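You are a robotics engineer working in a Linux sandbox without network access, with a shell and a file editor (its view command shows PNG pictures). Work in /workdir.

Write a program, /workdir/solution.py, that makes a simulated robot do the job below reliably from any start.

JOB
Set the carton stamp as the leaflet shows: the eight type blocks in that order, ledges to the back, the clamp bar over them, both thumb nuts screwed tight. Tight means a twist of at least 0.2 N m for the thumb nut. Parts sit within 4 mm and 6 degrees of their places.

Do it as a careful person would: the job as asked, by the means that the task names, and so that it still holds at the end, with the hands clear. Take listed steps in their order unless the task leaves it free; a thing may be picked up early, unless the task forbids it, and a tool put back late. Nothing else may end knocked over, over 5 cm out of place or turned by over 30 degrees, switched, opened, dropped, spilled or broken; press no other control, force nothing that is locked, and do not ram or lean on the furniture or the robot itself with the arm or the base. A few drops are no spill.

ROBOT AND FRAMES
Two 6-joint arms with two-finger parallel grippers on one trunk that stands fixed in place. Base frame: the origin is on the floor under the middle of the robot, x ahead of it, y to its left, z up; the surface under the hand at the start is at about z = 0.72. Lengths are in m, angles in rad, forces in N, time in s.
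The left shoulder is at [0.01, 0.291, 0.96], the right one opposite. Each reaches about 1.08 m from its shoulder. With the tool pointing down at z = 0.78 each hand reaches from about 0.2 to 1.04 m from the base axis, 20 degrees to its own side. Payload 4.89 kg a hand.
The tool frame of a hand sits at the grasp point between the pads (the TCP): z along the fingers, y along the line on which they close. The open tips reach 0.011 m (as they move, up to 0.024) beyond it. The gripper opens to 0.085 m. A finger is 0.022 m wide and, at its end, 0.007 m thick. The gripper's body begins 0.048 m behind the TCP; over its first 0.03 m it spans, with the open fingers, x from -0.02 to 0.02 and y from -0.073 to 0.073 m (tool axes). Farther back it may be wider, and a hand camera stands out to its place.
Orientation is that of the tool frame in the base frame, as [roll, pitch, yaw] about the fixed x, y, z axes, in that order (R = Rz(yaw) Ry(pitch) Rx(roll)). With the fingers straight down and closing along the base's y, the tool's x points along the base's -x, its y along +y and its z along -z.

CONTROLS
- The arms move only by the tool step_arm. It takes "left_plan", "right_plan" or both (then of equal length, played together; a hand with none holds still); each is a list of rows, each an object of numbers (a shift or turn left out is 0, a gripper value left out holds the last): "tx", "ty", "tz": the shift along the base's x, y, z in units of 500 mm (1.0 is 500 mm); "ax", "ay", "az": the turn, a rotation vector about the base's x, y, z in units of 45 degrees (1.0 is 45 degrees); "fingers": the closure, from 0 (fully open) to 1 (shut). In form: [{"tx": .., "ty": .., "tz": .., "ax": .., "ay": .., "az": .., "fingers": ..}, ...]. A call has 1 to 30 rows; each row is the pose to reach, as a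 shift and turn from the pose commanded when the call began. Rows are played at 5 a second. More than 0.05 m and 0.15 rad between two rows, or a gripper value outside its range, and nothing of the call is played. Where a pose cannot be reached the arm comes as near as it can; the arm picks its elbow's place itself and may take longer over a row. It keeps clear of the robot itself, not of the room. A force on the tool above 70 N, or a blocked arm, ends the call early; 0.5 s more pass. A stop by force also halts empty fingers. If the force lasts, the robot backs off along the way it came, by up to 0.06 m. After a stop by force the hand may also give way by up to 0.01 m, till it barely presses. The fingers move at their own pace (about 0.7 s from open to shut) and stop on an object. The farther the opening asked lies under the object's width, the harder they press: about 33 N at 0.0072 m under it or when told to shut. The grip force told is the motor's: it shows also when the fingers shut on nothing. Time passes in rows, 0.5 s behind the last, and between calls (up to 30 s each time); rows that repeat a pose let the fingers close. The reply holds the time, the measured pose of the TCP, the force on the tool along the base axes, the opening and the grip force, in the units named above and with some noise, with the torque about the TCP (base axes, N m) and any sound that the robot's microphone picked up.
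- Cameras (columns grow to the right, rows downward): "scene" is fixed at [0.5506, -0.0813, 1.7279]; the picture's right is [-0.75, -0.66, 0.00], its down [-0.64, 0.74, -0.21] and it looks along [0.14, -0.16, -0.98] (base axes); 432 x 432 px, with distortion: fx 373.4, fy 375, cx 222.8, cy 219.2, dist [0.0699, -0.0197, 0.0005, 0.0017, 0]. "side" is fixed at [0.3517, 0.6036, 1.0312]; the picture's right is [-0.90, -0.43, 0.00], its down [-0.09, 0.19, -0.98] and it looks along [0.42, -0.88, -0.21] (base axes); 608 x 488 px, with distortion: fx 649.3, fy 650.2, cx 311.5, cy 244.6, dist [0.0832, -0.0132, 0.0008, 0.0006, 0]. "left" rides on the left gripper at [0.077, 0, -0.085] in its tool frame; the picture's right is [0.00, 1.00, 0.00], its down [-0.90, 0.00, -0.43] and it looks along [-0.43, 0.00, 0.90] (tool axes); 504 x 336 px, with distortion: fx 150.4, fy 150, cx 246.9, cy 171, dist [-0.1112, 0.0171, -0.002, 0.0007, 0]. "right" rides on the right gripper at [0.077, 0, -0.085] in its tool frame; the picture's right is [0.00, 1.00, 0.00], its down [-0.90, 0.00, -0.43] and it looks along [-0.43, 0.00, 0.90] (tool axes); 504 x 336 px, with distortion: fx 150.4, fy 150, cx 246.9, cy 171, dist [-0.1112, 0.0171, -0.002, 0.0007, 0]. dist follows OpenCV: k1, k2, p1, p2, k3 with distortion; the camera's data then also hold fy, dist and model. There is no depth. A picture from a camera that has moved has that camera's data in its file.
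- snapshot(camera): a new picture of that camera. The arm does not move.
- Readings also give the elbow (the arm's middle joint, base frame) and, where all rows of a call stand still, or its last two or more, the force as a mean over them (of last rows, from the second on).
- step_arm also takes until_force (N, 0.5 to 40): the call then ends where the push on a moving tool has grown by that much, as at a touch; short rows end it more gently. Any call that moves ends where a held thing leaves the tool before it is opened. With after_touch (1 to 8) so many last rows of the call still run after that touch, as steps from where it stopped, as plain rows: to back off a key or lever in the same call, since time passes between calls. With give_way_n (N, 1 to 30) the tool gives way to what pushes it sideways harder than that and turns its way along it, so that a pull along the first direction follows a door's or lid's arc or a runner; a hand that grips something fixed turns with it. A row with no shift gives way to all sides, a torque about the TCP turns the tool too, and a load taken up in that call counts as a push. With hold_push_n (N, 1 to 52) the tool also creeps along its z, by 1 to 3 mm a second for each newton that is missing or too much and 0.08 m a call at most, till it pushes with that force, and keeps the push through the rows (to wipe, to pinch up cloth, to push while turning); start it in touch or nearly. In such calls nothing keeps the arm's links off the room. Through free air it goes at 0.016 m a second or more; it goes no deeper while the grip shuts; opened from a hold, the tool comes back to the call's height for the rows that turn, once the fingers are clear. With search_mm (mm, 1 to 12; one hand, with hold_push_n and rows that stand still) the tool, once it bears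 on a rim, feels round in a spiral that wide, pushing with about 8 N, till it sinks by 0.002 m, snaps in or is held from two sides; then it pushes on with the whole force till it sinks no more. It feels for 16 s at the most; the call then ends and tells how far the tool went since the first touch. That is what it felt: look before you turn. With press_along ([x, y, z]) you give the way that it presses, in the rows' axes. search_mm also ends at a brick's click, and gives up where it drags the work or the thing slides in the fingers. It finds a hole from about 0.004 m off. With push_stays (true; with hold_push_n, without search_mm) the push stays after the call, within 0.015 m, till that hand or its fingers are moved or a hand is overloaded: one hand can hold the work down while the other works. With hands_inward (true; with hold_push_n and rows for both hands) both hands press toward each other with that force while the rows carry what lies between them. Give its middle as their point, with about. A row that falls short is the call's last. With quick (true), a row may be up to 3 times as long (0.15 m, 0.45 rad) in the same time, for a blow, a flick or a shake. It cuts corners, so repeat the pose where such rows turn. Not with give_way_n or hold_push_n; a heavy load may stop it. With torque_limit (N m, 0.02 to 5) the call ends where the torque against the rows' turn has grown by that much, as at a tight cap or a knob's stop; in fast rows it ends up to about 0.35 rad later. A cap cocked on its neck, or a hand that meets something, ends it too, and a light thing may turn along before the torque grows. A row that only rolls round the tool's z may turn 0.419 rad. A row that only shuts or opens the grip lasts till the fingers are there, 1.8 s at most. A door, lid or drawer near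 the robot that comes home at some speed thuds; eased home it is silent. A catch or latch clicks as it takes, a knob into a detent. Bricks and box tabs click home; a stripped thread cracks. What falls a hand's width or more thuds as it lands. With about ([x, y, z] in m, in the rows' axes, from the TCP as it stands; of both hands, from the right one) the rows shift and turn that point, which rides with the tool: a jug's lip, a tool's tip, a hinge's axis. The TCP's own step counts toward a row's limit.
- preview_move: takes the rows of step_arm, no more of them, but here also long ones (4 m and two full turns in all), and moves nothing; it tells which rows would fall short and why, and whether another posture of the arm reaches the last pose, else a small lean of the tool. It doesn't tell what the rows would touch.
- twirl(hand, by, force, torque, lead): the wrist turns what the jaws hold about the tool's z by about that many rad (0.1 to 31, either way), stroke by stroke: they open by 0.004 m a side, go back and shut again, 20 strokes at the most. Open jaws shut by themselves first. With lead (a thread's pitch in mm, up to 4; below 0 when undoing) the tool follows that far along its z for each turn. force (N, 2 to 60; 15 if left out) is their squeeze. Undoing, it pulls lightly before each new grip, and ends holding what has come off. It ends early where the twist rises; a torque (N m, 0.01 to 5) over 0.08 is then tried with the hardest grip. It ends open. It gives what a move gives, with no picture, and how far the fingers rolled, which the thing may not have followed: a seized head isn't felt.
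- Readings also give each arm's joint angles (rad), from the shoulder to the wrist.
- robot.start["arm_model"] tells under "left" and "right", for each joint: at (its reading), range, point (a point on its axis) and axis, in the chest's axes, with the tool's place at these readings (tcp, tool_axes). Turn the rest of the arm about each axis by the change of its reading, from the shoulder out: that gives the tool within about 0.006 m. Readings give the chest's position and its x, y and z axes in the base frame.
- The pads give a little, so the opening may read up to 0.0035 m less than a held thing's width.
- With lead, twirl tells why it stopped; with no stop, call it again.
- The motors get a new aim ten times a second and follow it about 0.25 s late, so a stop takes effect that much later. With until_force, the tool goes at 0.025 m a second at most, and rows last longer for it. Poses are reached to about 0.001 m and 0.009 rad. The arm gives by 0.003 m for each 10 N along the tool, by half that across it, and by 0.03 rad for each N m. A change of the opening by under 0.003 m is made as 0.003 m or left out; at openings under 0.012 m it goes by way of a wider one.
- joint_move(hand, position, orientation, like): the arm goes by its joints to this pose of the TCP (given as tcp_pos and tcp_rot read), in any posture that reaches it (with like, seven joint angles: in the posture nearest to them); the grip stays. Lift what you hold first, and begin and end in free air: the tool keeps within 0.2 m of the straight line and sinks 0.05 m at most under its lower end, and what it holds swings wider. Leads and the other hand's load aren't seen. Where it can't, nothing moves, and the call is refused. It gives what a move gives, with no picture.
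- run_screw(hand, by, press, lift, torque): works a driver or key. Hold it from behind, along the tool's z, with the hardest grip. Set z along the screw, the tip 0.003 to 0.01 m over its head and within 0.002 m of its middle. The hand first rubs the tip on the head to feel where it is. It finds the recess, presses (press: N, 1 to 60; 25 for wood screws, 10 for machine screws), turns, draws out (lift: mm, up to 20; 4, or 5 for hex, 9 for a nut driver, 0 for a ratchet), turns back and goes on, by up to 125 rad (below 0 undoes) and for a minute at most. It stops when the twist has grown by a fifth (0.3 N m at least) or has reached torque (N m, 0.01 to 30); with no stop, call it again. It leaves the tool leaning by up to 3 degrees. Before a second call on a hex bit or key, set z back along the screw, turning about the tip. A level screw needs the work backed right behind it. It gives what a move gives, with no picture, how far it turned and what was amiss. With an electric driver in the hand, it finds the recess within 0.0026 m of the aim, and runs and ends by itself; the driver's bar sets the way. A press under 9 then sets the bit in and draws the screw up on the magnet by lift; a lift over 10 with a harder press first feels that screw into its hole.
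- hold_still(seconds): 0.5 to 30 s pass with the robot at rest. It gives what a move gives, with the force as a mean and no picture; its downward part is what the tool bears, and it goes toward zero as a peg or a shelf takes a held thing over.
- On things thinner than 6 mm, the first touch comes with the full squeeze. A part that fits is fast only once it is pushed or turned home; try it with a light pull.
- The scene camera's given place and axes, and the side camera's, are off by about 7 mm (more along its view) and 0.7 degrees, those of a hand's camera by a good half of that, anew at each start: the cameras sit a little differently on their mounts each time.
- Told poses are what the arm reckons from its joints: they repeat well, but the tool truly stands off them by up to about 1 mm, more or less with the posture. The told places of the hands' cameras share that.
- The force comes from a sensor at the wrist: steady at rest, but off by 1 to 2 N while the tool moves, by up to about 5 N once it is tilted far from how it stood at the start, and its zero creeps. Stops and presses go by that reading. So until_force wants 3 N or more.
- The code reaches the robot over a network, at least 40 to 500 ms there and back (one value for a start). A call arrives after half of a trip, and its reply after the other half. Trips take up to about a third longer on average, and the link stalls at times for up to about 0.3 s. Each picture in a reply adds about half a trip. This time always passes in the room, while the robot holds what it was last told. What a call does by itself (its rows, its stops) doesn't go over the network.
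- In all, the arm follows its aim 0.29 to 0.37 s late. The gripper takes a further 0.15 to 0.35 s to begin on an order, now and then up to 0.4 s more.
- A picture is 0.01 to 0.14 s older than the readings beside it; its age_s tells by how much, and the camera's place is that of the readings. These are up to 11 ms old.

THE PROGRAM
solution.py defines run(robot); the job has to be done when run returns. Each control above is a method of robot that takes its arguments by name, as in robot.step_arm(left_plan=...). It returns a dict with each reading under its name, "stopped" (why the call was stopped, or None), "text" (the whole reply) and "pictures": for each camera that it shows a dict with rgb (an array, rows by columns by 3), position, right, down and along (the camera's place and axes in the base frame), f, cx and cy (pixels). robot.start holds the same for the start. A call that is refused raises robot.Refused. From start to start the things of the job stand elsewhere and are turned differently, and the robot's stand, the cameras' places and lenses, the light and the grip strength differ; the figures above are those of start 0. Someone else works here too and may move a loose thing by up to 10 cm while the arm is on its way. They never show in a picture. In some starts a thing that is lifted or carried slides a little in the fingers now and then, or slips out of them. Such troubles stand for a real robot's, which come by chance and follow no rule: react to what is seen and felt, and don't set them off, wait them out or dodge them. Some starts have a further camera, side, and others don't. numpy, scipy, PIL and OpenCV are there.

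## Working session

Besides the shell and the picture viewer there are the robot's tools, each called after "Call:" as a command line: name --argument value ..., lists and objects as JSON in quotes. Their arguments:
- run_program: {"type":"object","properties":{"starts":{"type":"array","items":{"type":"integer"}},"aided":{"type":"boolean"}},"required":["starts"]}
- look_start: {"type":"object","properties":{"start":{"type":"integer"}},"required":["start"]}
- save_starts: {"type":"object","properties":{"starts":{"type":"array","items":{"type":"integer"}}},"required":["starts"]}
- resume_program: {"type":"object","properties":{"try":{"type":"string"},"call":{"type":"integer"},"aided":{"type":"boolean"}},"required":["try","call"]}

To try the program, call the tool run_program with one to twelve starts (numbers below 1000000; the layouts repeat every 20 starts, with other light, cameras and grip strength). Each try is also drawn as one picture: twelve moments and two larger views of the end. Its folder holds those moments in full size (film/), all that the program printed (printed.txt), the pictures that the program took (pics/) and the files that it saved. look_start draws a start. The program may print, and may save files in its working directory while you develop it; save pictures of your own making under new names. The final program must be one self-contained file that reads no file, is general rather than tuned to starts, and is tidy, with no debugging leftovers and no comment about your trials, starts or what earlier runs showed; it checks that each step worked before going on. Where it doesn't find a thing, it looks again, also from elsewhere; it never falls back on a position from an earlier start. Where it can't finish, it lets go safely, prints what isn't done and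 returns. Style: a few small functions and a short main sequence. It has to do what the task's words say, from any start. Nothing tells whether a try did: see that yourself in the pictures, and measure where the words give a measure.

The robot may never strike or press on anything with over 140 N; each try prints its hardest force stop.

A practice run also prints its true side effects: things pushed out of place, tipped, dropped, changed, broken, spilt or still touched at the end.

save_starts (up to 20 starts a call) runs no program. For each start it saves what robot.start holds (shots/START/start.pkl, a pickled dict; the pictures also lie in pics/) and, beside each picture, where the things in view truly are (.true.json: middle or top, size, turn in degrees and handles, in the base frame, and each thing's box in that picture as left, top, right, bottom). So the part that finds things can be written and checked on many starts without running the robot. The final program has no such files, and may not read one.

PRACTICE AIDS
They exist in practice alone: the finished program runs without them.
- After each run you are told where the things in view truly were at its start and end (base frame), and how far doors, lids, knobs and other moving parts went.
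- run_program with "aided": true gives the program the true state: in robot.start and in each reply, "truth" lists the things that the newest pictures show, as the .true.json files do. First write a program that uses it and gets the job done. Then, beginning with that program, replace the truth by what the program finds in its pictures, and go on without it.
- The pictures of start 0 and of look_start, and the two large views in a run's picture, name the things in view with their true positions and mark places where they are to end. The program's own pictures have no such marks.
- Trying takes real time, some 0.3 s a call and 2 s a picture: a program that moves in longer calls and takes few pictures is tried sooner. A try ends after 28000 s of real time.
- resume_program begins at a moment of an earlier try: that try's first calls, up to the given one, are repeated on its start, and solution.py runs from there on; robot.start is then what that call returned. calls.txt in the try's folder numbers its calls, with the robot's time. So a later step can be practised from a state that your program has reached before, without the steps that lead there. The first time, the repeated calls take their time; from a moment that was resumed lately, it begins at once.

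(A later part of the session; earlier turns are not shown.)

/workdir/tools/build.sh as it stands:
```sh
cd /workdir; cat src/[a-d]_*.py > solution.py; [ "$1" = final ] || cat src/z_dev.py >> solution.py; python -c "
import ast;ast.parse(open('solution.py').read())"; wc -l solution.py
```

```bash
cd /workdir; cat src/a_geometry.py
```

```text
"""Set the carton stamp: eight type blocks, the clamp bar over their ledges, two thumb nuts.

Lengths are in mm and angles in rad. A pose is a 4x4 matrix in the stamp's frame: origin in the
middle of its top, x to the right, y to the back, z up. A box is the matrix that maps the cube
[-1, 1]^3 onto it. Each arm finds that frame with its own camera.
"""
from collections import namedtuple
from contextlib import contextmanager, suppress
from functools import lru_cache
from itertools import product

import cv2
import numpy as np
from numpy.linalg import inv, norm
from scipy.optimize import linear_sum_assignment
from scipy.spatial.transform import Rotation

RANDOM = np.random.default_rng(0)
WOOD, RED, BRASS, STEEL, BOARD, TABLE, OTHER = range(7)


class Failure(Exception):
    """The job cannot be finished."""


class Retry(Exception):
    """A step did not work: look again and have another go."""


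# ---------------------------------------------------------------- geometry

def frame(shift=(0, 0, 0), turn=(0, 0, 0)):
    """Pose, or poses, from a shift and a rotation vector."""
    shift, turn = np.broadcast_arrays(np.array(shift, float), np.array(turn, float))
    pose = np.tile(np.eye(4), shift.shape[:-1] + (1, 1))
    pose[..., :3, :3] = Rotation.from_rotvec(turn.reshape(-1, 3).copy()).as_matrix().reshape(*shift.shape, 3)
    pose[..., :3, 3] = shift
    return pose


def up(height):
    return frame((0, 0, height))


def yaw(angles):
    return frame(turn=np.multiply.outer(angles, (0, 0, 1)))


def turn_of(pose):
    return Rotation.from_matrix(pose[..., :3, :3].reshape(-1, 3, 3)).as_rotvec().reshape(*pose.shape[:-2], 3)


def parts_of(pose):
    """The shift and the rotation vector in one row."""
    return np.concatenate([pose[..., :3, 3], turn_of(pose)], -1)


def apply(pose, points):
    return points @ np.swapaxes(pose[..., :3, :3], -1, -2) + pose[..., None, :3, 3]


def unit(vectors):
    return vectors / (norm(vectors, axis=-1, keepdims=True) + 1e-12)


def box(x, y, z):
    low, high = np.array([x, y, z], float).T
    return frame((low + high) / 2) @ np.diag([*abs(high - low) / 2, 1])


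def clearance(points, boxes, far=100):
    """Distance of each point from the nearest box, below zero inside one, and at most far."""
    flat = np.ascontiguousarray(points.reshape(-1, 3).T, np.float32)
    least = np.full(flat.shape[1], far, np.float32)
    boxes = np.float32(boxes).reshape(-1, 4, 4)
    halves = norm(boxes[:, :3, :3], axis=1)[..., None]
    axes = boxes[:, :3, :3].transpose(0, 2, 1) / halves
    middles = axes @ boxes[:, :3, 3:]
    for first in range(0, len(least), 8000):
        some, part = flat[:, first:first + 8000], least[first:first + 8000]
        low, high = some.min(1, keepdims=True), some.max(1, keepdims=True)
        near = (abs(axes @ (low + high) / 2 - middles) - abs(axes) @ (high - low) / 2 - halves < far).all((1, 2))
        for axis, middle, half in zip(axes[near], middles[near], halves[near]):
            np.minimum(part, (abs(axis @ some - middle) - half).max(0), out=part)
    return least.reshape(points.shape[:-1])


def cast(eye, rays, boxes):
    """For each ray, at what multiple of it it has passed through a box, and through which."""
    rays = np.ascontiguousarray(rays.T, np.float32)
    reach, which = np.full(rays.shape[1], 1e4, np.float32), np.full(rays.shape[1], -1)
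    for index, back in enumerate(inv(boxes)):
        start = np.float32(apply(back, eye)).T
        pace = 1 / (np.float32(back[:3, :3]) @ rays + 1e-20)
        middle, half = -start * pace, abs(pace)
        leave = (middle + half).min(0)
        hit = ((middle - half).max(0) < leave) & (leave > 0) & (leave < reach)
        reach[hit], which[hit] = leave[hit], index
    return reach, which


def oblong(x, y):
    return [(x[0], y[0]), (x[1], y[0]), (x[1], y[1]), (x[0], y[1])]


def circle(radius, x=0, y=0, corners=12):
    angles = np.linspace(0, 2 * np.pi, corners, endpoint=False)
    return np.c_[x + radius * np.cos(angles), y + radius * np.sin(angles)]


def mirrored(half):
    return half + [(-x, y) for x, y in half[::-1]]


def nodes(low, high, step):
    """Sample places over a span, closer together at its ends, each with its share of the span."""
    place, share = np.polynomial.legendre.leggauss(int(np.ceil((high - low) / step)))
    return list(zip(low + (place + 1) * (high - low) / 2, share * (high - low) / 2))


class Shape:
    """A body of upright prisms (outlines, bottom, top, material), sampled on its faces and edges.

    Outlines run anticlockwise, those of holes clockwise."""

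    def __init__(self, prisms, step=4):
        faces, edges, corners, self.boxes, self.layers = [], [], [], [], []
        for outlines, bottom, top, material in prisms:
            low, high = np.vstack(outlines).min(0), np.vstack(outlines).max(0)
            plan = np.zeros(np.int32(8 * (high - low + 2))[::-1], np.uint8)
            cv2.fillPoly(plan, [np.int32(np.rint(8 * (line - low + 1))) for line in outlines], 1)
            self.layers.append((plan.T > 0, low - 1, bottom, top))
            self.boxes.append(box(*zip(low, high), (bottom, top)))
            corners += [(*corner, z) for z in (bottom, top) for corner in np.vstack(outlines)]
            faces += [(x, y, z, 0, 0, way * dx * dy, material) for z, way in ((top, 1), (bottom, -1))
                      for x, dx in nodes(low[0], high[0], step / 2) for y, dy in nodes(low[1], high[1], step / 2)]
            for line in map(np.array, outlines):
                for before, a, b in zip(np.roll(line, 1, 0), line, np.roll(line, -1, 0)):
                    along, length = np.r_[unit(b - a), 0], norm(b - a)
                    out, last = np.cross(along, (0, 0, 1)), np.cross([*unit(a - before), 0], (0, 0, 1))
                    if material == RED or np.ptp(line, axis=0).max() > 20:
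                        faces += [(*(a + s * along[:2]), z, *out * ds * dz, material)
                                  for s, ds in nodes(0, length, step) for z, dz in nodes(bottom, top, step)]
                    edges += [((*(a + s * along[:2]), z), along, out, (0, 0, way))
                              for z, way in ((top, 1), (bottom, -1))
                              for s in np.linspace(0, length, int(1.5 * length / step) + 3)[1:-1]]
                    edges += [((*a, z), (0, 0, 1), out, last) for z in np.arange(bottom + 2, top - 1, step / 1.5)]
        faces = np.array(faces)
        skin = 0.2 * unit(faces[:, 3:6])
        faces = faces[self.contains(faces[:, :3] - skin) & ~self.contains(faces[:, :3] + skin)]
        self.points = np.float32(np.c_[faces[:, :3], np.ones(len(faces))].T)
        self.planes = np.float32(np.c_[faces[:, 3:6], -(faces[:, :3] * faces[:, 3:6]).sum(1)].T)
        self.materials, self.material = np.float32(faces[:, 6]), prisms[0][3]
        core = apply(np.array(self.boxes[:2]), np.array(list(product((-0.5, 0, 0.5), repeat=3))))
        self.core = core[self.contains(core)][::2]
        self.corners, self.edges = np.array(corners), np.array(edges, float).transpose(1, 0, 2)

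    def contains(self, points):
        inside = False
        for plan, origin, bottom, top in self.layers:
            cell = np.int32(np.rint(8 * (points[..., :2] - origin))).clip(0, np.subtract(plan.shape, 1))
            inside = inside | plan[cell[..., 0], cell[..., 1]] & (points[..., 2] > bottom) & (points[..., 2] < top)
        return inside


# ---------------------------------------------------------------- the things of the job

# The type as the leaflet shows it from left to right: each block's width and its raised sign.
ARROW = [(1.3, -6.5), (1.3, 3.2), (5.8, 3.2), (0, 11.5), (-5.8, 3.2), (-1.3, 3.2), (-1.3, -6.5)]
TYPE = {
    "arrows": (28, [oblong((-12, 12), (-11.5, -9))] + [[(x + dx, y) for x, y in ARROW] for dx in (-6.3, 6.3)]),
    "L": (18, [[(-7, -11.5), (7, -11.5), (7, 11.5), (3.5, 11.5), (3.5, -8), (-7, -8)]]),
    "I": (13, [oblong((-1.75, 1.75), (-11.5, 11.5))]),
    "G": (22, [[(-5.8, 4.8), (-2.6, 7.1), (0, 7.8), (3.7, 5.8), (5.4, 0), (3.7, -5.8), (0, -7.8), (-5.7, -5.8),
                (-5.7, -2.7), (-0.6, -2.7), (-0.6, 0.8), (-9.1, 0.8), (-9.1, -8.2), (0, -11.4), (3.6, -10.5),
                (7.2, -7.2), (9, 0), (7.2, 7), (3.6, 10.4), (0, 11.4), (-3.6, 10.6), (-8, 7.4)]]),
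    "A": (24, [mirrored([(4.7, -5.7), (6.8, -11.6), (10, -10.4), (2.6, 11.5)]), [(0, 8), (3.4, -2.2), (-3.4, -2.2)]]),
    "R": (21, [[(-1.8, 11.3), (-7, 8.4), (-8.5, 4.5), (-7, 0.8), (-2.8, -2), (-8.6, -9.6), (-6, -11.6), (1.2, -2.5),
                (5, -2.5), (5, -11.5), (8.5, -11.5), (8.5, 11.5)],
               [(5, 1), (-0.8, 1.1), (-4, 2.7), (-4.8, 4.5), (-4, 6.4), (-0.8, 7.9), (5, 8)]]),
    "F": (20, [[(4.5, -11.5), (8, -11.5), (8, 11.5), (-8, 11.5), (-8, 8), (4.5, 8), (4.5, 2), (-5.3, 2),
                (-5.3, -1.3), (4.5, -1.3)]]),
    "wine glass": (26, [mirrored([(6, -11.5), (6, -9), (1.3, -9), (1.3, -1.2), (4.5, 0.3), (7.3, 3), (8.5, 6.8),
                                  (7.8, 11.5)])]),
}
POCKET_END, STUD_X, STUD_Y = 87.2, 124, 14.2


def type_block(width, sign):
    across = (-width / 2, width / 2)
    return Shape([([oblong(across, (-14, 14))], -13.5, 13.5, WOOD), ([oblong(across, (14, 22))], -13.5, -5.5, WOOD),
                  (sign, 13.5, 16, RED)])


# A part's origin is the middle of what the fingers take: a block's body, the bar's fin, the nut.
SHAPES = {name: type_block(*block) for name, block in TYPE.items()}
SHAPES["bar"] = Shape([([oblong((-139, 139), (-21, 21))] + [circle(3.5, x)[::-1] for x in (-STUD_X, STUD_X)],
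                        -11, -6, STEEL), ([oblong((-45, 45), (-6, 6))], -6, 6, STEEL)], step=10)
SHAPES["nut"] = Shape([([circle(12.7, corners=24), circle(3)[::-1]], -2.4, 6, BRASS),
                       ([circle(7.5), circle(3)[::-1]], -6, -2.4, BRASS)])
STAMP = Shape([([oblong((-142, 142), (-42, 42)), oblong((-POCKET_END, POCKET_END), (-36.7, 0.4))[::-1]],
                -27, 0, OTHER)], step=10)
BAR_TOP = Shape([([oblong((-139, 139), (STUD_Y - 21, STUD_Y + 21))], 5.5, 6, STEEL)], step=10)
STUDS = Shape([([circle(3, x, STUD_Y) for x in (-STUD_X, STUD_X)], 6, 17, STEEL)], step=2)
WORK_BOARD = Shape([([oblong((-280, 280), (-155, 165))], -39, -27, BOARD)], step=20)

# Where the parts belong; the blocks are packed against the pocket's left end.
WIDTHS = np.array([width for width, _ in TYPE.values()])
SLOTS = {name: frame((x - POCKET_END, -22.15, 6.5)) for name, x in zip(TYPE, WIDTHS.cumsum() - WIDTHS / 2)}
BAR_SEAT = frame((0, STUD_Y, 12))
NUT_SEATS = [frame((x, STUD_Y, 12)) for x in (-STUD_X, STUD_X)]

FIXTURES = [
    (box((-600, 600), (-430, 385), (-139, -39)), TABLE),
    (box((-280, 280), (-155, 165), (-39, -27)), BOARD),
    (box((-142, 142), (-42, 42), (-27, -7)), OTHER),  # the stamp, and the long rims of its pocket
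    (box((-142, 142), (-42, -36.7), (-27, 0)), OTHER),
    (box((-142, 142), (0.4, 42), (-27, 0)), OTHER),
    (box((-255, -185), (70, 140), (-27, -14)), WOOD),  # the dish and its ball
    (box((-245, -195), (80, 130), (-14, 19)), RED),
    (frame((0, 182, -39), (-0.58, 0, 0)) @ box((-260, 260), (0, 60), (0, 330)), STEEL),  # the leaflet
    (box((-900, 900), (385, 900), (-139, 900)), OTHER),  # what stands behind the table
]
for end in (-1, 1):
    FIXTURES += [
        (box((end * POCKET_END, end * 142), (-42, 42), (-27, 0)), OTHER),
        (box((end * STUD_X - 2, end * STUD_X + 2), (STUD_Y - 2, STUD_Y + 2), (0, 17)), OTHER),  # a stud
        (box((end * 142, end * 155), (-25, 25), (-27, -17)), WOOD),  # the cleats
        (box((end * 95, end * 137), (42, 55), (-27, -17)), WOOD),
        (box((end * 95, end * 137), (-55, -42), (-27, -17)), WOOD),
        (box((end * 620, end * 900), (-900, 900), (-139, 900)), OTHER),  # what stands beside the table
    ]
SOLIDS = [solid for solid, _ in FIXTURES]


def tip_reach(opening):
    """How far the finger tips stand beyond the TCP."""
    return np.sqrt(57.15 ** 2 - (opening / 2 - 5.4) ** 2) - 32.8


def finger_boxes(opening):
    """The gripper's body, then two by two the fingers' links, shanks and tips, in the tool's frame."""
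    tip, half = tip_reach(opening), opening / 2
    span = max(half + 31, 62)
    pieces = ((18, min(half, 20), span, -48, tip - 58), (18, min(half, 28), half + 31, tip - 58, tip - 42),
              (11, half, half + 14, tip - 42, tip - 20), (11, half, half + 7.5, tip - 20, tip))
    return [box((-20, 20), (-span, span), (-90, -48))] + [
        box((-wide, wide), (side * inner, side * outer), z) for wide, inner, outer, *z in pieces for side in (-1, 1)]
```

```bash
cd /workdir; cat src/b_vision.py
```

```text
# ---------------------------------------------------------------- seeing

Reading = namedtuple("Reading", "pose score colour edges")


class View:
    """A hand camera's picture, freed of distortion, with the places of camera and tool."""

    def __init__(self, arm, picture, tool, opening):
        image = np.float32(picture["rgb"])
        lens = np.array([[picture["f"], 0, picture["cx"]], [0, picture.get("fy", picture["f"]), picture["cy"]],
                         [0, 0, 1]])
        self.lens = lens + [[0, 0, 40], [0, 0, 25], [0, 0, 0]]
        u, v = cv2.initUndistortRectifyMap(lens, np.array(picture.get("dist", np.zeros(5)), float), None, self.lens,
                                           (image.shape[1] + 80, image.shape[0]), cv2.CV_32FC1)
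        self.image = cv2.remap(image, u, v, cv2.INTER_CUBIC, borderMode=cv2.BORDER_REPLICATE).clip(0, 255)
        inside = (u > 3) & (v > 3) & (u < image.shape[1] - 4) & (v < image.shape[0] - 4)
        self.valid = np.pad(np.float32(inside[4:-4, 4:-4]), 4)
        axes = np.column_stack([picture["right"], picture["down"], picture["along"]])
        self.told = frame(1000 * np.array(picture["position"]), turn_of(axes))
        self.arm, self.tool, self.fingers = arm, tool, tool @ finger_boxes(opening)

    @property
    def pose(self):
        return self.arm.base @ self.told @ self.arm.mount

    def expect(self, scene):
        """Per pixel, how deep the camera sees into a scene of (box, material), and what it meets."""
        v, u = np.indices(self.valid.shape)[:, ::2, ::2] + 0.5
        rays = np.stack([u, v, np.ones_like(u)], -1).reshape(-1, 3) @ (self.pose[:3, :3] @ inv(self.lens)).T
        boxes, materials = zip(*scene, *[(finger, OTHER) for finger in self.arm.base @ self.fingers])
        depth, which = cast(self.pose[:3, 3], rays, boxes)
        return [cv2.resize(np.float32(layer).reshape(u.shape), self.valid.shape[::-1], interpolation=cv2.INTER_NEAREST)
                for layer in (depth, np.array(materials)[which])]

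    def sighting(self, shape, pose, solids):
        """This view and a shape, with the shape's pose and the boxes that may hide it in the camera's frame."""
        return self, shape, inv(self.pose) @ pose, inv(self.pose) @ [*(self.arm.base @ self.fingers), *solids]

    def light(self):
        return (cv2.GaussianBlur(self.image, (0, 0), 0.8) + 2) ** 2.2

    def weigh(self, scene):
        """Note per pixel how much its colour speaks for each material, unless the scene explains it."""
        hue, tint = hue_and_tint(self.light() / self.arm.white)
        hue /= self.arm.board_hue

        def over(value, limit, width):
            return np.clip((value - limit) / width + 0.5, 0, 1)

        red = over(-hue, -0.3, 0.3) * over(tint, 0.5, 0.2)
        brass = over(tint + 0.55 * hue, 1.33, 0.06) * over(tint, 0.6, 0.2)
        wood = over(hue, 0.58, 0.12) * over(-hue - 0.3 * tint, -1.12, 0.08) * over(tint, 0.4, 0.2) * (1 - brass)
        brass = np.maximum(brass, 0.6 * over(self.image[..., 1], 240, 20))
        steel = over(-tint, -0.3, 0.2)
        layers = np.array([2 * wood + 0.7 * red - 1, 3 * red + 0.3 * wood - 1, 2 * brass - 1, 2 * steel - 1])
        depth, behind = self.expect(scene)
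        for layer, alike in zip(layers, ((WOOD, RED), (RED,), (BRASS, RED), (STEEL, TABLE))):
            layer[np.isin(behind, alike) & (layer > 0)] *= 0.15
        self.evidence, self.depth = np.float32(np.vstack(layers)), depth * self.valid


def hue_and_tint(light):
    red, green, blue = np.moveaxis(light, -1, 0)
    return (green - blue) / np.maximum(red - blue, 1e-3), 1 - blue / red


def project(view, to_camera, points):
    """Columns, rows and depths of points (4 by n) under one or many poses in the camera's frame."""
    rows = np.float32(view.lens @ to_camera[..., :3, :]).reshape(-1, 3, 4).transpose(1, 0, 2)
    u, v, depth = (rows.reshape(-1, 4) @ points.reshape(4, -1)).reshape(3, -1, points.shape[-1])
    depth = np.maximum(depth, 1)
    return u / depth, v / depth, depth


def sample(view, to_camera, points, materials):
    """What the view says for each point being of its material, and whether it sees that place."""
    u, v, depth = project(view, to_camera, points)
    seen = depth < cv2.remap(view.depth, u, v, cv2.INTER_NEAREST)
    return cv2.remap(view.evidence, u, v + materials * len(view.depth), cv2.INTER_LINEAR) * seen, seen


def match(shape, poses, views):
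    """For each pose: the area of the shape that the views bear out, and the area that they see."""
    agreed, area = np.zeros((2, len(poses)))
    stride = 3 if len(poses) > 500 else 1
    points, planes, materials = (array[..., ::stride] for array in (shape.points, shape.planes, shape.materials))
    for view in views:
        to_camera = inv(view.pose) @ poses
        eyes = np.c_[-np.einsum("ni,nij->nj", to_camera[:, :3, 3], to_camera[:, :3, :3]), np.ones(len(poses))]
        for some in (slice(first, first + 54) for first in range(0, len(poses), 54)):
            weight = np.maximum(np.float32(stride * unit(eyes[some])) @ planes, 0)
            facing = np.flatnonzero(weight.any(0))
            evidence, seen = sample(view, to_camera[some], points[:, facing], materials[facing])
            weight = weight.take(facing, 1)
            agreed[some] += (weight * evidence).sum(1)
            area[some] += (weight * seen).sum(1)
    return agreed, area


def climb(score, poses, spread, rounds, keep=1):
    """Improve poses by ever smaller random steps, dropping the worse half each round; best first."""
    for spread in np.outer(0.8 ** np.arange(rounds), spread):
        steps = RANDOM.normal(size=(len(poses), max(6, 160 // len(poses)), 6)) * spread
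        steps *= RANDOM.random(steps.shape) < 0.6
        steps[:, 0] = 0
        trials = np.repeat(poses, steps.shape[1], 0) @ frame(*np.hsplit(steps.reshape(-1, 6), 2))
        scores = score(trials).reshape(len(poses), -1)
        order = np.argsort(-scores.max(1))[:max(keep, len(poses) // 2)]
        poses = trials[order * steps.shape[1] + scores.argmax(1)[order]]
    return poses


def visible_edges(view, shape, to_camera, blockers):
    """Points on the shape's edges that the camera should see, their pixels, and the way across each edge."""
    points, along, first, second = shape.edges
    sight = unit(inv(to_camera)[:3, 3] - points)
    a, b = (first * sight).sum(1), (second * sight).sum(1)
    if shape in (STAMP, WORK_BOARD):
        visible = (a < 0) & (second[:, 2] > 0)
    else:
        visible = (a * b < 0) | ((np.minimum(a, b) > 0.15) & ((first * second).sum(1) < 0.5))
    visible &= ~shape.contains(points + np.multiply.outer((1, 2.5, 5, 9, 15), sight)).any(0)
    visible &= cast(np.zeros(3), apply(to_camera, points), blockers)[0] > 0.99
    points, along = np.c_[points, np.ones(len(points))].T, np.c_[along, np.zeros(len(points))].T
    place, ahead = (np.vstack(project(view, to_camera, p)[:2]).T for p in (points, points + along))
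    visible &= pixels(view.valid, place[None])[0] > 0.9
    visible[0] |= not visible.any()
    return points[:, visible], place[visible], unit(ahead - place)[visible, ::-1] * (1, -1)


def pixels(image, places):
    return cv2.remap(image, np.ascontiguousarray(places, np.float32), None, cv2.INTER_CUBIC)


def find_edges(view, shape, to_camera, blockers, span):
    """Seek the visible edges within span pixels: their points, where they are seen, the way across, if found."""
    points, place, across = visible_edges(view, shape, to_camera, blockers)
    offsets = np.arange(-span - 1, span + 1.01, 0.25)
    line = place[:, None] + across[:, None] * offsets[:, None]
    profile = sum(pixels(view.image, line + across[:, None, ::-1] * (k, -k)) for k in (-1, 0, 1)) / 3
    slope, offsets = norm(profile[:, 6:] - profile[:, :-6], axis=2), offsets[4:-4]
    left, middle, right = slope[:, :-2], slope[:, 1:-1], slope[:, 2:]
    noise = 3 + 0.03 * profile.mean((1, 2))[:, None]
    peaks = middle * (middle > np.maximum(np.maximum(left, right), noise)) * np.exp(-0.5 * (offsets / span) ** 2)
    fine = offsets + 0.125 * (left - right) / np.minimum(left - 2 * middle + right, -1e-6)
    return points, place + across * np.take_along_axis(fine, peaks.argmax(1)[:, None], 1), across, peaks.any(1)


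def edge_misses(sightings, edges):
    """By how many pixels the sighted shapes' edges miss those that were found."""
    return np.concatenate([((np.vstack(project(view, pose, points)[:2]).T - found) * across).sum(1)[good]
                           for (view, _, pose, _), (points, found, across, good) in zip(sightings, edges)])


def fit_edges(sightings, doubt, spans):
    """Find the corrections, each about as large as its doubt, that lay model edges on those seen.

    sightings(corrections) lists what should then be seen, each as View.sighting gives it.
    Returns the corrections and the share of the edges that then fit."""
    doubt, x = np.array(doubt, float), np.zeros(len(doubt))
    for span in spans:
        edges = [find_edges(*sighting, span) for sighting in sightings(x * doubt)]
        miss = edge_misses(sightings(x * doubt), edges)
        slope = np.column_stack([(edge_misses(sightings((x + step) * doubt), edges) - miss) / 0.02
                                 for step in 0.02 * np.eye(len(x))])
        for _ in range(8):
            weighted = slope.T / (max(0.3, span / 6) ** 2 + miss ** 2) / 4
            step = -np.linalg.solve(weighted @ slope + np.eye(len(x)), weighted @ miss + x)
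            x, miss = x + step, miss + slope @ step
    return x * doubt, (abs(miss) < 0.7).sum() / sum(len(edge[3]) for edge in edges)


def find_board(view):
    """The rough pose of the stamp in the base frame: a dark bar on a light board on a grey table."""
    red, _, blue = np.moveaxis(cv2.GaussianBlur(view.image, (0, 0), 1.5), -1, 0)
    warmth = np.uint8((red - blue / 2).clip(0, 255))
    view.evidence = np.float32(np.tanh((warmth - cv2.threshold(warmth, 0, 1, cv2.THRESH_OTSU)[0]) / 15))
    view.depth = view.expect([])[0] * view.valid
    x, y = np.mgrid[-320:321:16, -195:206:16].reshape(2, -1)
    on_stamp, on_board = (abs(x) < 142) & (abs(y) < 42), (abs(x) < 280) & (abs(y - 5) < 160)
    points = np.float32([x, y, np.where(on_stamp, 0, -27), np.ones(len(x))])
    signs = np.where(on_stamp, -3, np.where(on_board, 1, -1))
    guesses = RANDOM.uniform((500, -350, 759, 0, 0, -2.8), (1000, 350, 759, 0, 0, -0.4), (600, 6))

    def score(poses):
        return sample(view, inv(view.told) @ poses, points, 0)[0] @ signs / abs(signs).sum()

    best = climb(score, frame(guesses[:, :3], guesses[:, 3:]), (30, 30, 0, 0, 0, 0.12), 16)
    return best[0] if score(best)[0] > 0.35 else None


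def calibrate(arm, views):
    """Fit the stamp's place and the camera's mount to the views, and learn the camera's colours."""
    def sightings(x):
        cameras = [inv(view.told @ arm.mount @ frame(x[:3], x[3:6])) for view in views]
        stamp, board = inv(arm.base) @ frame(x[6:9], x[9:12]), frame((*x[12:14], 0), (0, 0, x[14]))
        return [(view, shape, camera @ pose, camera @ [*view.fingers, stamp @ STAMP.boxes[0]])
                for view, camera in zip(views, cameras)
                for shape, pose in ((STAMP, stamp), (WORK_BOARD, stamp @ board))]

    x, fitting = fit_edges(sightings, [4] * 3 + [0.008] * 3 + [10, 10, 10, 0.002, 0.002, 0.03, 0.5, 0.5, 0.003],
                           (14, 10, 7, 5, 3, 2, 1.5))
    arm.mount, arm.base = arm.mount @ frame(x[:3], x[3:6]), inv(frame(x[6:9], x[9:12])) @ arm.base
    light = np.array([view.light() for view in views])
    behind = np.array([view.expect(FIXTURES)[1] for view in views])
    arm.white = np.float32(np.median(light[behind == TABLE], 0) * (1.12, 1, 0.9))
    arm.board_hue = np.median(hue_and_tint(light[behind == BOARD] / arm.white)[0])
    return fitting


def spots(views, material):
    """Places where the views agree on seeing the material, the likeliest first."""
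    grid = np.mgrid[-480:481:5, -340:186:5, -33:22:6].astype(np.float32)
    points = np.vstack([grid, np.ones_like(grid[:1])]).reshape(4, grid.shape[1], -1)
    votes = [sample(view, inv(view.pose), points, material) for view in views]
    belief = (sum(vote for vote, _ in votes) - 1) / (sum(seen for _, seen in votes) + 1)
    grid = np.moveaxis(grid, 0, -1)
    belief = np.where(clearance(grid, SOLIDS) > 2, belief.reshape(grid.shape[:3]), -1)
    belief, found = cv2.blur(belief, (3, 3)), []
    belief, grid = (belief[..., 1:] + belief[..., :-1]) / 2, (grid[:, :, 1:] + grid[:, :, :-1]) / 2
    while belief.max() > -0.1 and len(found) < 20:
        peak = grid.reshape(-1, 3)[belief.argmax()]
        near = norm((grid - peak)[..., :2], axis=-1) < 28
        found.append(np.average(grid[near], 0, (belief[near] - belief.max() + 0.5).clip(0)))
        belief[near] = -1
    return found


def misfit(shape, poses, solids):
    """How far the shape is from resting on a solid in each pose: floating above all, or sunk into one."""
    room = clearance(apply(poses, np.vstack([shape.core, shape.corners])), solids)
    return (abs(room.min(1)) - 0.5).clip(0) - 0.5 * room[:, :len(shape.core)].clip(-2, 0).sum(1)


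def rested(shape, pose):
    """The pose laid flat on what is under it, if it is nearly so."""
    axis = abs(pose[2, :3]).argmax()
    lean = np.cross(pose[:3, axis] * np.sign(pose[2, axis]), (0, 0, 1))
    flat = frame(pose[:3, 3], lean) @ frame(turn=turn_of(pose))
    heights = [height for height in (-39, -27, -7, 0) if abs(apply(flat, shape.corners)[:, 2].min() - height) < 1.5]
    if not heights or abs(apply(flat, shape.corners) - apply(pose, shape.corners)).max() > 2:
        return pose
    return up(heights[0] - apply(flat, shape.corners)[:, 2].min()) @ flat


def polish(shape, pose, views, solids, doubt=(2, 2, 2, 0.08, 0.08, 0.08)):
    """The pose refined by the shape's edges, and the share of them that fit."""
    def sightings(x):
        return [view.sighting(shape, pose @ frame(x[:3], x[3:]), solids) for view in views]

    x, fitting = fit_edges(sightings, doubt, (2.5, 1.5, 1.2))
    return pose @ frame(x[:3], x[3:]), fitting


def recognise(names, guess, views, solids):
    """For each of the named shapes: its best pose near the guess, and how well that fits the views."""
    shape = SHAPES[names[len(names) // 2]]
    size = abs(shape.corners).max()
    solids = [solid for solid in solids if clearance(guess[None, :3, 3], [solid])[0] < 2 * size + 10]

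    def score(poses):
        return match(shape, poses, views)[0] / len(views) - 60 * misfit(shape, poses, solids)

    flat = yaw(RANDOM.uniform(0, 2 * np.pi, 400))
    if names == ["bar"]:
        poses, spread = flat @ frame(np.outer(RANDOM.uniform(-120, 120, 400), (1, 0, 0))), (20, 6, 4, .04, .02, .08)
    else:
        sides = frame(turn=Rotation.create_group("O").as_rotvec())
        poses = np.concatenate([flat[:100], flat[100:] @ sides[np.arange(300) % 24],
                                frame(turn=Rotation.random(300, RANDOM).as_rotvec())])
        spread = (4, 4, 4, 0.2, 0.2, 0.2)
    poses = climb(score, np.array([guess, *(frame(guess[:3, 3]) @ poses)]), spread, 7, keep=12)
    poses = (poses[:, None] @ frame(turn=[(0, 0, 0), (0, 0, np.pi), (np.pi, 0, 0)])).reshape(-1, 4, 4)
    readings = {}
    for name in names:
        shape = SHAPES[name]
        best = climb(score, poses, np.multiply(spread, 0.4), 8, keep=3)[0]
        ways = [guess, best] + [best @ frame((0, 0, 3.6), (np.pi, 0, 0))] * (name == "nut")
        if name == "bar":  # as grey as the table, so its edges have to decide
            ways += list(best @ frame(turn=np.outer((-0.4, -0.2, 0.2, 0.4), (1, 0, 0))))
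            for _ in range(2):
                ways = [track(shape, way, views, solids, (5, 3, 5, 0.1, 0.02, 0.01)).pose for way in ways]
        fits, fitting = map(np.array, zip(*[polish(shape, way, views, solids) for way in ways]))
        scores, (agreed, area) = score(fits) + (8000 if name == "bar" else 400) * fitting, match(shape, fits, views)
        k = scores.argmax()
        readings[name] = Reading(rested(shape, fits[k]), scores[k], agreed[k] / (area[k] + 1), fitting[k])
    return readings


def realign(arm, views, shapes, solids):
    """Shift the arm's frame so that the shapes fixed in it fit the views. solids(view) may hide their edges."""
    def sightings(x):
        pose = frame((*x[:2], 0), (0, 0, x[2]))
        return [view.sighting(shape, pose, solids(view)) for view in views for shape in shapes]

    x, _ = fit_edges(sightings, (1, 1, 0.005), (5, 3, 1.5, 1.2))
    arm.base = inv(frame((*x[:2], 0), (0, 0, x[2]))) @ arm.base


def track(shape, pose, views, solids, doubt):
    """Find a part by its edges, given about how far off the pose it may be along and about its axes."""
    outlines = [visible_edges(*view.sighting(shape, pose, solids)) for view in views]
    images = [np.sqrt(cv2.GaussianBlur(view.image, (0, 0), 0.7) + 4) for view in views]

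    def score(poses):
        total = 0
        for view, image, (points, _, across) in zip(views, images, outlines):
            place = np.stack(project(view, inv(view.pose) @ poses, points)[:2], -1)
            contrast = norm(pixels(image, place + across) - pixels(image, place - across), axis=-1)
            total += (contrast / (contrast + 0.8)).mean(1) / len(views)
        return total - 0.01 * norm(parts_of(inv(pose) @ poses) / doubt, axis=1)

    steps = RANDOM.normal(size=(300, 6)) * doubt * np.linspace(0, 2.5, 300)[:, None]
    best = climb(score, pose @ frame(*np.hsplit(steps, 2)), np.multiply(doubt, 0.5), 9, keep=3)[0]
    fit, fitting = polish(shape, best, views, solids, doubt)
    agreed, area = match(shape, fit[None], views)
    return Reading(fit, agreed[0], agreed[0] / (area[0] + 1), fitting)
```

```bash
cd /workdir; sh tools/build.sh final; awk 'length>120' solution.py | wc -l; grep -n "open(\|pickle\|truth\|DEV\|_log" solution.py; python -m pyflakes solution.py 2>&1 | head; cp solution.py solution_020.py
```

```text
1299 solution.py
0
python3.13: No module named pyflakes
```

Call:
run_program --starts '[20,27,28,29,30,31,35,36,38,59]'

```text
start 20: the program ran to its end; ended at 1796 s after 807 calls; force stops 0; side effects: none; picture: runs/020_start20/film.png
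truly, at the start (base frame, m): arrows type block middle [0.702, -0.394, 0.747], turned -41.0 degrees; letter l type block middle [0.659, -0.22, 0.747], turned 107.0 degrees; letter i type block middle [0.783, -0.283, 0.747], turned -89.0 degrees; letter g type block middle [0.625, 0.138, 0.747], turned 58.0 degrees; letter a type block middle [0.582, -0.155, 0.732], turned -178.0 degrees; letter r type block middle [0.853, -0.365, 0.747], turned 13.0 degrees; letter f type block middle [0.682, -0.081, 0.747], turned 140.0 degrees; wine glass type block middle [0.751, 0.109, 0.747], turned 39.0 degrees; clamp bar middle [0.885, -0.118, 0.74], turned -90.0 degrees; thumb nut middle [0.691, 0.026, 0.738], turned 49.0 degrees; thumb nut middle [0.784, -0.412, 0.726], turned -119.0 degrees; stamp block middle [0.775, -0.118, 0.754], turned -90.0 degrees; rubber ball middle [0.88, 0.102, 0.754], turned -90.0 degrees; type work board middle [0.78, -0.118, 0.731], turned -90.0 degrees
truly, at the end (base frame, m): arrows type block middle [0.758, -0.045, 0.767], turned -90.0 degrees; letter l type block middle [0.758, -0.068, 0.767], turned -90.0 degrees; letter i type block middle [0.758, -0.083, 0.767], turned -90.0 degrees; letter g type block middle [0.758, -0.101, 0.767], turned -90.0 degrees; letter a type block middle [0.757, -0.124, 0.767], turned -90.0 degrees; letter r type block middle [0.758, -0.147, 0.767], turned -90.0 degrees; letter f type block middle [0.757, -0.167, 0.767], turned -90.0 degrees; wine glass type block middle [0.757, -0.19, 0.767], turned -90.0 degrees; clamp bar middle [0.79, -0.117, 0.768], turned -91.0 degrees; thumb nut middle [0.79, 0.006, 0.771], turned 15.0 degrees; thumb nut middle [0.789, -0.242, 0.771], turned -126.0 degrees
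R: it has moved; looking again
R: it is not where it was; looking again
The stamp is set.

start 27: the program ran to its end; ended at 1680 s after 807 calls; force stops 0; side effects: none; picture: runs/020_start27/film.png
truly, at the start (base frame, m): arrows type block middle [0.651, -0.122, 0.74], turned 92.0 degrees; letter l type block middle [0.876, 0.22, 0.747], turned 152.0 degrees; letter i type block middle [0.873, -0.287, 0.747], turned 6.0 degrees; letter g type block middle [0.761, 0.182, 0.747], turned 118.0 degrees; letter a type block middle [0.751, 0.026, 0.747], turned -32.0 degrees; letter r type block middle [0.705, -0.287, 0.747], turned -90.0 degrees; letter f type block middle [0.758, -0.197, 0.747], turned 131.0 degrees; wine glass type block middle [0.656, -0.063, 0.742], turned 80.0 degrees; clamp bar middle [0.931, 0.02, 0.74], turned 94.0 degrees; thumb nut middle [0.718, 0.124, 0.738], turned 115.0 degrees; thumb nut middle [0.752, -0.043, 0.738], turned 42.0 degrees; stamp block middle [0.824, -0.02, 0.754], turned -90.0 degrees; rubber ball middle [0.93, 0.2, 0.754], turned -90.0 degrees; type work board middle [0.829, -0.02, 0.731], turned -90.0 degrees
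truly, at the end (base frame, m): arrows type block middle [0.806, 0.053, 0.767], turned -90.0 degrees; letter l type block middle [0.806, 0.03, 0.767], turned -90.0 degrees; letter i type block middle [0.806, 0.014, 0.767], turned -90.0 degrees; letter g type block middle [0.806, -0.004, 0.767], turned -90.0 degrees; letter a type block middle [0.806, -0.027, 0.767], turned -90.0 degrees; letter r type block middle [0.806, -0.05, 0.767], turned -90.0 degrees; letter f type block middle [0.807, -0.07, 0.767], turned -90.0 degrees; wine glass type block middle [0.807, -0.093, 0.767], turned -90.0 degrees; clamp bar middle [0.838, -0.021, 0.768], turned 90.0 degrees; thumb nut middle [0.838, 0.104, 0.771], turned 75.0 degrees; thumb nut middle [0.838, -0.144, 0.771], turned -2.0 degrees
arrows: it is not where it was; looking again
arrows: it is not where it was; looking again
The stamp is set.

start 28: the program ran to its end; ended at 1658 s after 792 calls; force stops 0; side effects: none; picture: runs/020_start28/film.png
truly, at the start (base frame, m): arrows type block middle [0.657, 0.1, 0.747], turned 111.0 degrees; letter l type block middle [0.671, 0.042, 0.747], turned 95.0 degrees; letter i type block middle [0.741, -0.343, 0.747], turned -14.0 degrees; letter g type block middle [0.659, 0.23, 0.741], turned 146.0 degrees; letter a type block middle [0.697, -0.098, 0.747], turned 71.0 degrees; letter r type block middle [0.628, -0.203, 0.747], turned -176.0 degrees; letter f type block middle [0.832, 0.195, 0.747], turned -1.0 degrees; wine glass type block middle [0.605, -0.092, 0.742], turned 125.0 degrees; clamp bar middle [0.885, -0.068, 0.74], turned -90.0 degrees; thumb nut middle [0.744, 0.127, 0.738], turned 94.0 degrees; thumb nut middle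 [0.674, -0.258, 0.738], turned -79.0 degrees; rubber ball middle [0.88, 0.152, 0.754], turned -90.0 degrees
truly, at the end (base frame, m): arrows type block middle [0.758, 0.005, 0.767], turned -90.0 degrees; letter l type block middle [0.758, -0.018, 0.767], turned -90.0 degrees; letter i type block middle [0.758, -0.034, 0.767], turned -90.0 degrees; letter g type block middle [0.758, -0.052, 0.767], turned -90.0 degrees; letter a type block middle [0.757, -0.075, 0.767], turned -90.0 degrees; letter r type block middle [0.758, -0.098, 0.767], turned -90.0 degrees; letter f type block middle [0.757, -0.118, 0.767], turned -90.0 degrees; wine glass type block middle [0.757, -0.141, 0.767], turned -90.0 degrees; clamp bar middle [0.79, -0.069, 0.768], turned -90.0 degrees; thumb nut middle [0.79, 0.055, 0.771], turned 59.0 degrees; thumb nut middle [0.789, -0.193, 0.771], turned -112.0 degrees
G: it has moved; looking again
G: it is not where it was; looking again
The stamp is set.

start 29: the program ran to its end; ended at 1867 s after 841 calls; force stops 0; side effects: none; picture: runs/020_start29/film.png
truly, at the start (base frame, m): arrows type block middle [0.648, -0.096, 0.747], turned -166.0 degrees; letter l type block middle [0.696, -0.085, 0.747], turned 90.0 degrees; letter i type block middle [0.729, -0.243, 0.747], turned 117.0 degrees; letter g type block middle [0.699, 0.214, 0.747], turned -54.0 degrees; letter a type block middle [0.705, -0.329, 0.732], turned 152.0 degrees; letter r type block middle [0.602, -0.331, 0.738], turned -40.0 degrees; letter f type block middle [0.668, 0.028, 0.747], turned -130.0 degrees; wine glass type block middle [0.684, -0.029, 0.747], turned 87.0 degrees; clamp bar middle [0.884, -0.018, 0.74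], turned -90.0 degrees; thumb nut middle [0.759, 0.245, 0.738], turned -179.0 degrees; thumb nut middle [0.85, -0.252, 0.738], turned -115.0 degrees; stamp block middle [0.774, -0.018, 0.754], turned -90.0 degrees; type work board middle [0.779, -0.018, 0.731], turned -90.0 degrees; rubber ball middle [0.879, 0.202, 0.754], turned -90.0 degrees
truly, at the end (base frame, m): arrows type block middle [0.757, 0.056, 0.767], turned -90.0 degrees; letter l type block middle [0.757, 0.033, 0.767], turned -90.0 degrees; letter i type block middle [0.757, 0.017, 0.767], turned -90.0 degrees; letter g type block middle [0.757, -0.001, 0.767], turned -90.0 degrees; letter a type block middle [0.756, -0.024, 0.767], turned -90.0 degrees; letter r type block middle [0.757, -0.047, 0.767], turned -90.0 degrees; letter f type block middle [0.757, -0.067, 0.767], turned -90.0 degrees; wine glass type block middle [0.756, -0.09, 0.767], turned -90.0 degrees; clamp bar middle [0.789, -0.017, 0.768], turned -90.0 degrees; thumb nut middle [0.789, 0.107, 0.771], turned -95.0 degrees; thumb nut middle [0.788, -0.141, 0.771], turned -132.0 degrees
I: the part slipped out of the fingers; looking again
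nut: the part slipped out of the fingers; looking again
nut: the grip missed; looking again
The stamp is set.

start 30: the program ran to its end; ended at 2429 s after 1111 calls; force stops 0; side effects: none; picture: runs/020_start30/film.png
truly, at the start (base frame, m): arrows type block middle [0.617, -0.433, 0.738], turned 13.0 degrees; letter l type block middle [0.693, 0.088, 0.747], turned 139.0 degrees; letter i type block middle [0.626, -0.251, 0.747], turned -11.0 degrees; letter g type block middle [0.629, 0.122, 0.747], turned -32.0 degrees; letter a type block middle [0.557, -0.17, 0.735], turned 180.0 degrees; letter r type block middle [0.806, -0.372, 0.747], turned -69.0 degrees; letter f type block middle [0.605, -0.037, 0.747], turned -52.0 degrees; wine glass type block middle [0.54, -0.281, 0.738], turned -102.0 degrees; clamp bar middle [0.835, -0.118, 0.74], turned -90.0 degrees; thumb nut middle [0.752, 0.173, 0.729], turned 175.0 degrees; thumb nut middle [0.696, -0.409, 0.729], turned -89.0 degrees; stamp block middle [0.725, -0.118, 0.754], turned -90.0 degrees; rubber ball middle [0.83, 0.102, 0.754], turned -90.0 degrees; type work board middle [0.73, -0.118, 0.731], turned -90.0 degrees
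truly, at the end (base frame, m): arrows type block middle [0.707, -0.045, 0.767], turned -90.0 degrees; letter l type block middle [0.707, -0.068, 0.767], turned -90.0 degrees; letter i type block middle [0.707, -0.084, 0.767], turned -90.0 degrees; letter g type block middle [0.707, -0.101, 0.767], turned -90.0 degrees; letter a type block middle [0.707, -0.125, 0.767], turned -90.0 degrees; letter r type block middle [0.707, -0.148, 0.767], turned -90.0 degrees; letter f type block middle [0.707, -0.168, 0.767], turned -90.0 degrees; wine glass type block middle [0.707, -0.191, 0.767], turned -90.0 degrees; clamp bar middle [0.739, -0.119, 0.768], turned -90.0 degrees; thumb nut middle [0.739, 0.006, 0.771], turned 97.0 degrees; thumb nut middle [0.738, -0.242, 0.771], turned -33.0 degrees
A: the part slipped out of the fingers; looking again
A: it has moved; looking again
A: it is not where it was; looking again
nut: the part slipped out of the fingers; looking again
nut: the part slipped out of the fingers; looking again
nut: the part slipped out of the fingers; looking again
nut: the part slipped out of the fingers; looking again
The stamp is set.

start 31: the program ran to its end; ended at 1691 s after 774 calls; force stops 0; side effects: none; picture: runs/020_start31/film.png
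truly, at the start (base frame, m): arrows type block middle [0.532, -0.216, 0.734], turned -125.0 degrees; letter l type block middle [0.63, -0.222, 0.747], turned -73.0 degrees; letter i type block middle [0.61, -0.377, 0.747], turned -81.0 degrees; letter g type block middle [0.632, 0.137, 0.747], turned -13.0 degrees; letter a type block middle [0.62, -0.022, 0.747], turned -89.0 degrees; letter r type block middle [0.591, -0.32, 0.747], turned -91.0 degrees; letter f type block middle [0.639, 0.047, 0.747], turned -1.0 degrees; wine glass type block middle [0.668, -0.371, 0.747], turned -7.0 degrees; clamp bar middle [0.832, -0.228, 0.74], turned 81.0 degrees; thumb nut middle [0.694, 0.173, 0.729], turned 137.0 degrees; thumb nut middle [0.772, -0.408, 0.733], turned 0.0 degrees; stamp block middle [0.725, -0.118, 0.754], turned -90.0 degrees; type work board middle [0.73, -0.118, 0.731], turned -90.0 degrees; rubber ball middle [0.83, 0.102, 0.754], turned -90.0 degrees
truly, at the end (base frame, m): arrows type block middle [0.708, -0.045, 0.767], turned -90.0 degrees; letter l type block middle [0.708, -0.068, 0.767], turned -90.0 degrees; letter i type block middle [0.708, -0.083, 0.767], turned -90.0 degrees; letter g type block middle [0.707, -0.101, 0.767], turned -90.0 degrees; letter a type block middle [0.707, -0.124, 0.767], turned -90.0 degrees; letter r type block middle [0.708, -0.147, 0.767], turned -90.0 degrees; letter f type block middle [0.707, -0.167, 0.767], turned -90.0 degrees; wine glass type block middle [0.707, -0.19, 0.767], turned -90.0 degrees; clamp bar middle [0.74, -0.119, 0.768], turned 89.0 degrees; thumb nut middle [0.74, 0.006, 0.771], turned 69.0 degrees; thumb nut middle [0.739, -0.242, 0.771], turned -19.0 degrees
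The stamp is set.

start 35: the program ran to its end; ended at 2051 s after 972 calls; force stops 0; side effects: none; picture: runs/020_start35/film.png
truly, at the start (base frame, m): arrows type block middle [0.622, -0.214, 0.747], turned 79.0 degrees; letter l type block middle [0.586, -0.122, 0.729], turned -175.0 degrees; letter i type block middle [0.834, -0.336, 0.747], turned -72.0 degrees; letter g type block middle [0.588, 0.19, 0.731], turned 163.0 degrees; letter a type block middle [0.698, -0.019, 0.747], turned 109.0 degrees; letter r type block middle [0.701, -0.363, 0.741], turned -169.0 degrees; letter f type block middle [0.704, 0.067, 0.747], turned -23.0 degrees; wine glass type block middle [0.66, -0.134, 0.747], turned 38.0 degrees; clamp bar middle [0.888, -0.11, 0.74], turned 86.0 degrees; thumb nut middle [0.747, 0.211, 0.738], turned -130.0 degrees; thumb nut middle [0.761, -0.358, 0.73], turned 17.0 degrees; stamp block middle [0.775, -0.068, 0.754], turned -90.0 degrees; rubber ball middle [0.88, 0.152, 0.754], turned -90.0 degrees; type work board middle [0.78, -0.068, 0.731], turned -90.0 degrees
truly, at the end (base frame, m): arrows type block middle [0.758, 0.005, 0.767], turned -90.0 degrees; letter l type block middle [0.758, -0.018, 0.767], turned -90.0 degrees; letter i type block middle [0.758, -0.034, 0.767], turned -90.0 degrees; letter g type block middle [0.757, -0.052, 0.767], turned -90.0 degrees; letter a type block middle [0.757, -0.075, 0.767], turned -90.0 degrees; letter r type block middle [0.757, -0.098, 0.767], turned -90.0 degrees; letter f type block middle [0.757, -0.118, 0.767], turned -91.0 degrees; wine glass type block middle [0.757, -0.141, 0.767], turned -91.0 degrees; clamp bar middle [0.789, -0.069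, 0.768], turned 89.0 degrees; thumb nut middle [0.79, 0.055, 0.771], turned -174.0 degrees; thumb nut middle [0.789, -0.193, 0.771], turned 66.0 degrees
G: it is not where it was; looking again
G: it is not where it was; looking again
F: the part slipped out of the fingers; looking again
nut: the part slipped out of the fingers; looking again
The stamp is set.

start 36: the program ran to its end; ended at 1952 s after 925 calls; force stops 0; side effects: none; picture: runs/020_start36/film.png
truly, at the start (base frame, m): arrows type block middle [0.717, -0.168, 0.747], turned 28.0 degrees; letter l type block middle [0.636, -0.189, 0.729], turned 11.0 degrees; letter i type block middle [0.898, -0.387, 0.747], turned 155.0 degrees; letter g type block middle [0.629, 0.097, 0.735], turned 118.0 degrees; letter a type block middle [0.699, 0.025, 0.747], turned -84.0 degrees; letter r type block middle [0.688, -0.429, 0.73], turned -140.0 degrees; letter f type block middle [0.82, 0.091, 0.747], turned -159.0 degrees; wine glass type block middle [0.757, -0.015, 0.747], turned 3.0 degrees; clamp bar middle [0.935, -0.118, 0.74], turned -90.0 degrees; thumb nut middle [0.844, 0.195, 0.726], turned -109.0 degrees; thumb nut middle [0.728, -0.284, 0.738], turned -58.0 degrees; stamp block middle [0.825, -0.118, 0.754], turned -90.0 degrees; type work board middle [0.83, -0.118, 0.731], turned -90.0 degrees
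truly, at the end (base frame, m): arrows type block middle [0.808, -0.045, 0.767], turned -90.0 degrees; letter l type block middle [0.807, -0.068, 0.767], turned -90.0 degrees; letter i type block middle [0.808, -0.084, 0.767], turned -90.0 degrees; letter g type block middle [0.808, -0.101, 0.767], turned -90.0 degrees; letter a type block middle [0.807, -0.125, 0.767], turned -90.0 degrees; letter r type block middle [0.808, -0.148, 0.767], turned -90.0 degrees; letter f type block middle [0.808, -0.168, 0.767], turned -90.0 degrees; wine glass type block middle [0.807, -0.191, 0.767], turned -90.0 degrees; clamp bar middle [0.84, -0.118, 0.768], turned -90.0 degrees; thumb nut middle [0.839, 0.006, 0.771], turned -169.0 degrees; thumb nut middle [0.839, -0.242, 0.771], turned -82.0 degrees
L: it has moved; looking again
L: it is not where it was; looking again
The stamp is set.

start 38: the program ran to its end; ended at 1741 s after 760 calls; force stops 0; side effects: none; picture: runs/020_start38/film.png
truly, at the start (base frame, m): arrows type block middle [0.869, -0.296, 0.747], turned 171.0 degrees; letter l type block middle [0.715, 0.072, 0.747], turned -90.0 degrees; letter i type block middle [0.655, -0.229, 0.741], turned -56.0 degrees; letter g type block middle [0.633, 0.194, 0.731], turned -113.0 degrees; letter a type block middle [0.732, -0.03, 0.747], turned -115.0 degrees; letter r type block middle [0.717, -0.141, 0.747], turned -55.0 degrees; letter f type block middle [0.656, -0.134, 0.742], turned -110.0 degrees; wine glass type block middle [0.723, -0.081, 0.747], turned 9.0 degrees; clamp bar middle [0.946, -0.148, 0.74], turned 79.0 degrees; thumb nut middle [0.808, 0.254, 0.738], turned -82.0 degrees; thumb nut middle [0.661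, -0.286, 0.732], turned 121.0 degrees; stamp block middle [0.824, -0.018, 0.754], turned -90.0 degrees; type work board middle [0.829, -0.018, 0.731], turned -90.0 degrees
truly, at the end (base frame, m): arrows type block middle [0.808, 0.055, 0.767], turned -90.0 degrees; letter l type block middle [0.808, 0.032, 0.767], turned -90.0 degrees; letter i type block middle [0.808, 0.016, 0.767], turned -90.0 degrees; letter g type block middle [0.808, -0.002, 0.767], turned -90.0 degrees; letter a type block middle [0.807, -0.025, 0.767], turned -90.0 degrees; letter r type block middle [0.807, -0.048, 0.767], turned -90.0 degrees; letter f type block middle [0.807, -0.068, 0.767], turned -90.0 degrees; wine glass type block middle [0.807, -0.091, 0.767], turned -90.0 degrees; clamp bar middle [0.84, -0.019, 0.768], turned 90.0 degrees; thumb nut middle [0.84, 0.105, 0.771], turned -130.0 degrees; thumb nut middle [0.839, -0.143, 0.771], turned 0.0 degrees
The stamp is set.

start 59: the program ran to its end; ended at 1652 s after 840 calls; force stops 0; side effects: none; picture: runs/020_start59/film.png
truly, at the start (base frame, m): arrows type block middle [0.711, -0.042, 0.747], turned 101.0 degrees; letter l type block middle [0.804, -0.218, 0.747], turned -160.0 degrees; letter i type block middle [0.857, -0.267, 0.747], turned -93.0 degrees; letter g type block middle [0.658, 0.287, 0.731], turned 160.0 degrees; letter a type block middle [0.654, -0.177, 0.741], turned -104.0 degrees; letter r type block middle [0.638, -0.291, 0.73], turned -48.0 degrees; letter f type block middle [0.757, 0.169, 0.747], turned -177.0 degrees; wine glass type block middle [0.717, 0.025, 0.747], turned 26.0 degrees; clamp bar middle [0.934, -0.018, 0.74], turned -90.0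 degrees; thumb nut middle [0.792, 0.194, 0.738], turned -90.0 degrees; thumb nut middle [0.709, -0.274, 0.738], turned 116.0 degrees; stamp block middle [0.824, -0.018, 0.754], turned -90.0 degrees; type work board middle [0.829, -0.018, 0.731], turned -90.0 degrees
truly, at the end (base frame, m): arrows type block middle [0.807, 0.055, 0.767], turned -90.0 degrees; letter l type block middle [0.807, 0.032, 0.767], turned -90.0 degrees; letter i type block middle [0.807, 0.017, 0.767], turned -90.0 degrees; letter g type block middle [0.807, -0.001, 0.767], turned -90.0 degrees; letter a type block middle [0.807, -0.025, 0.767], turned -90.0 degrees; letter r type block middle [0.807, -0.047, 0.767], turned -90.0 degrees; letter f type block middle [0.807, -0.068, 0.767], turned -90.0 degrees; wine glass type block middle [0.807, -0.091, 0.767], turned -90.0 degrees; clamp bar middle [0.84, -0.018, 0.768], turned -90.0 degrees; thumb nut middle [0.839, 0.106, 0.771], turned -126.0 degrees; thumb nut middle [0.839, -0.142, 0.771], turned 95.0 degrees
The stamp is set.
```

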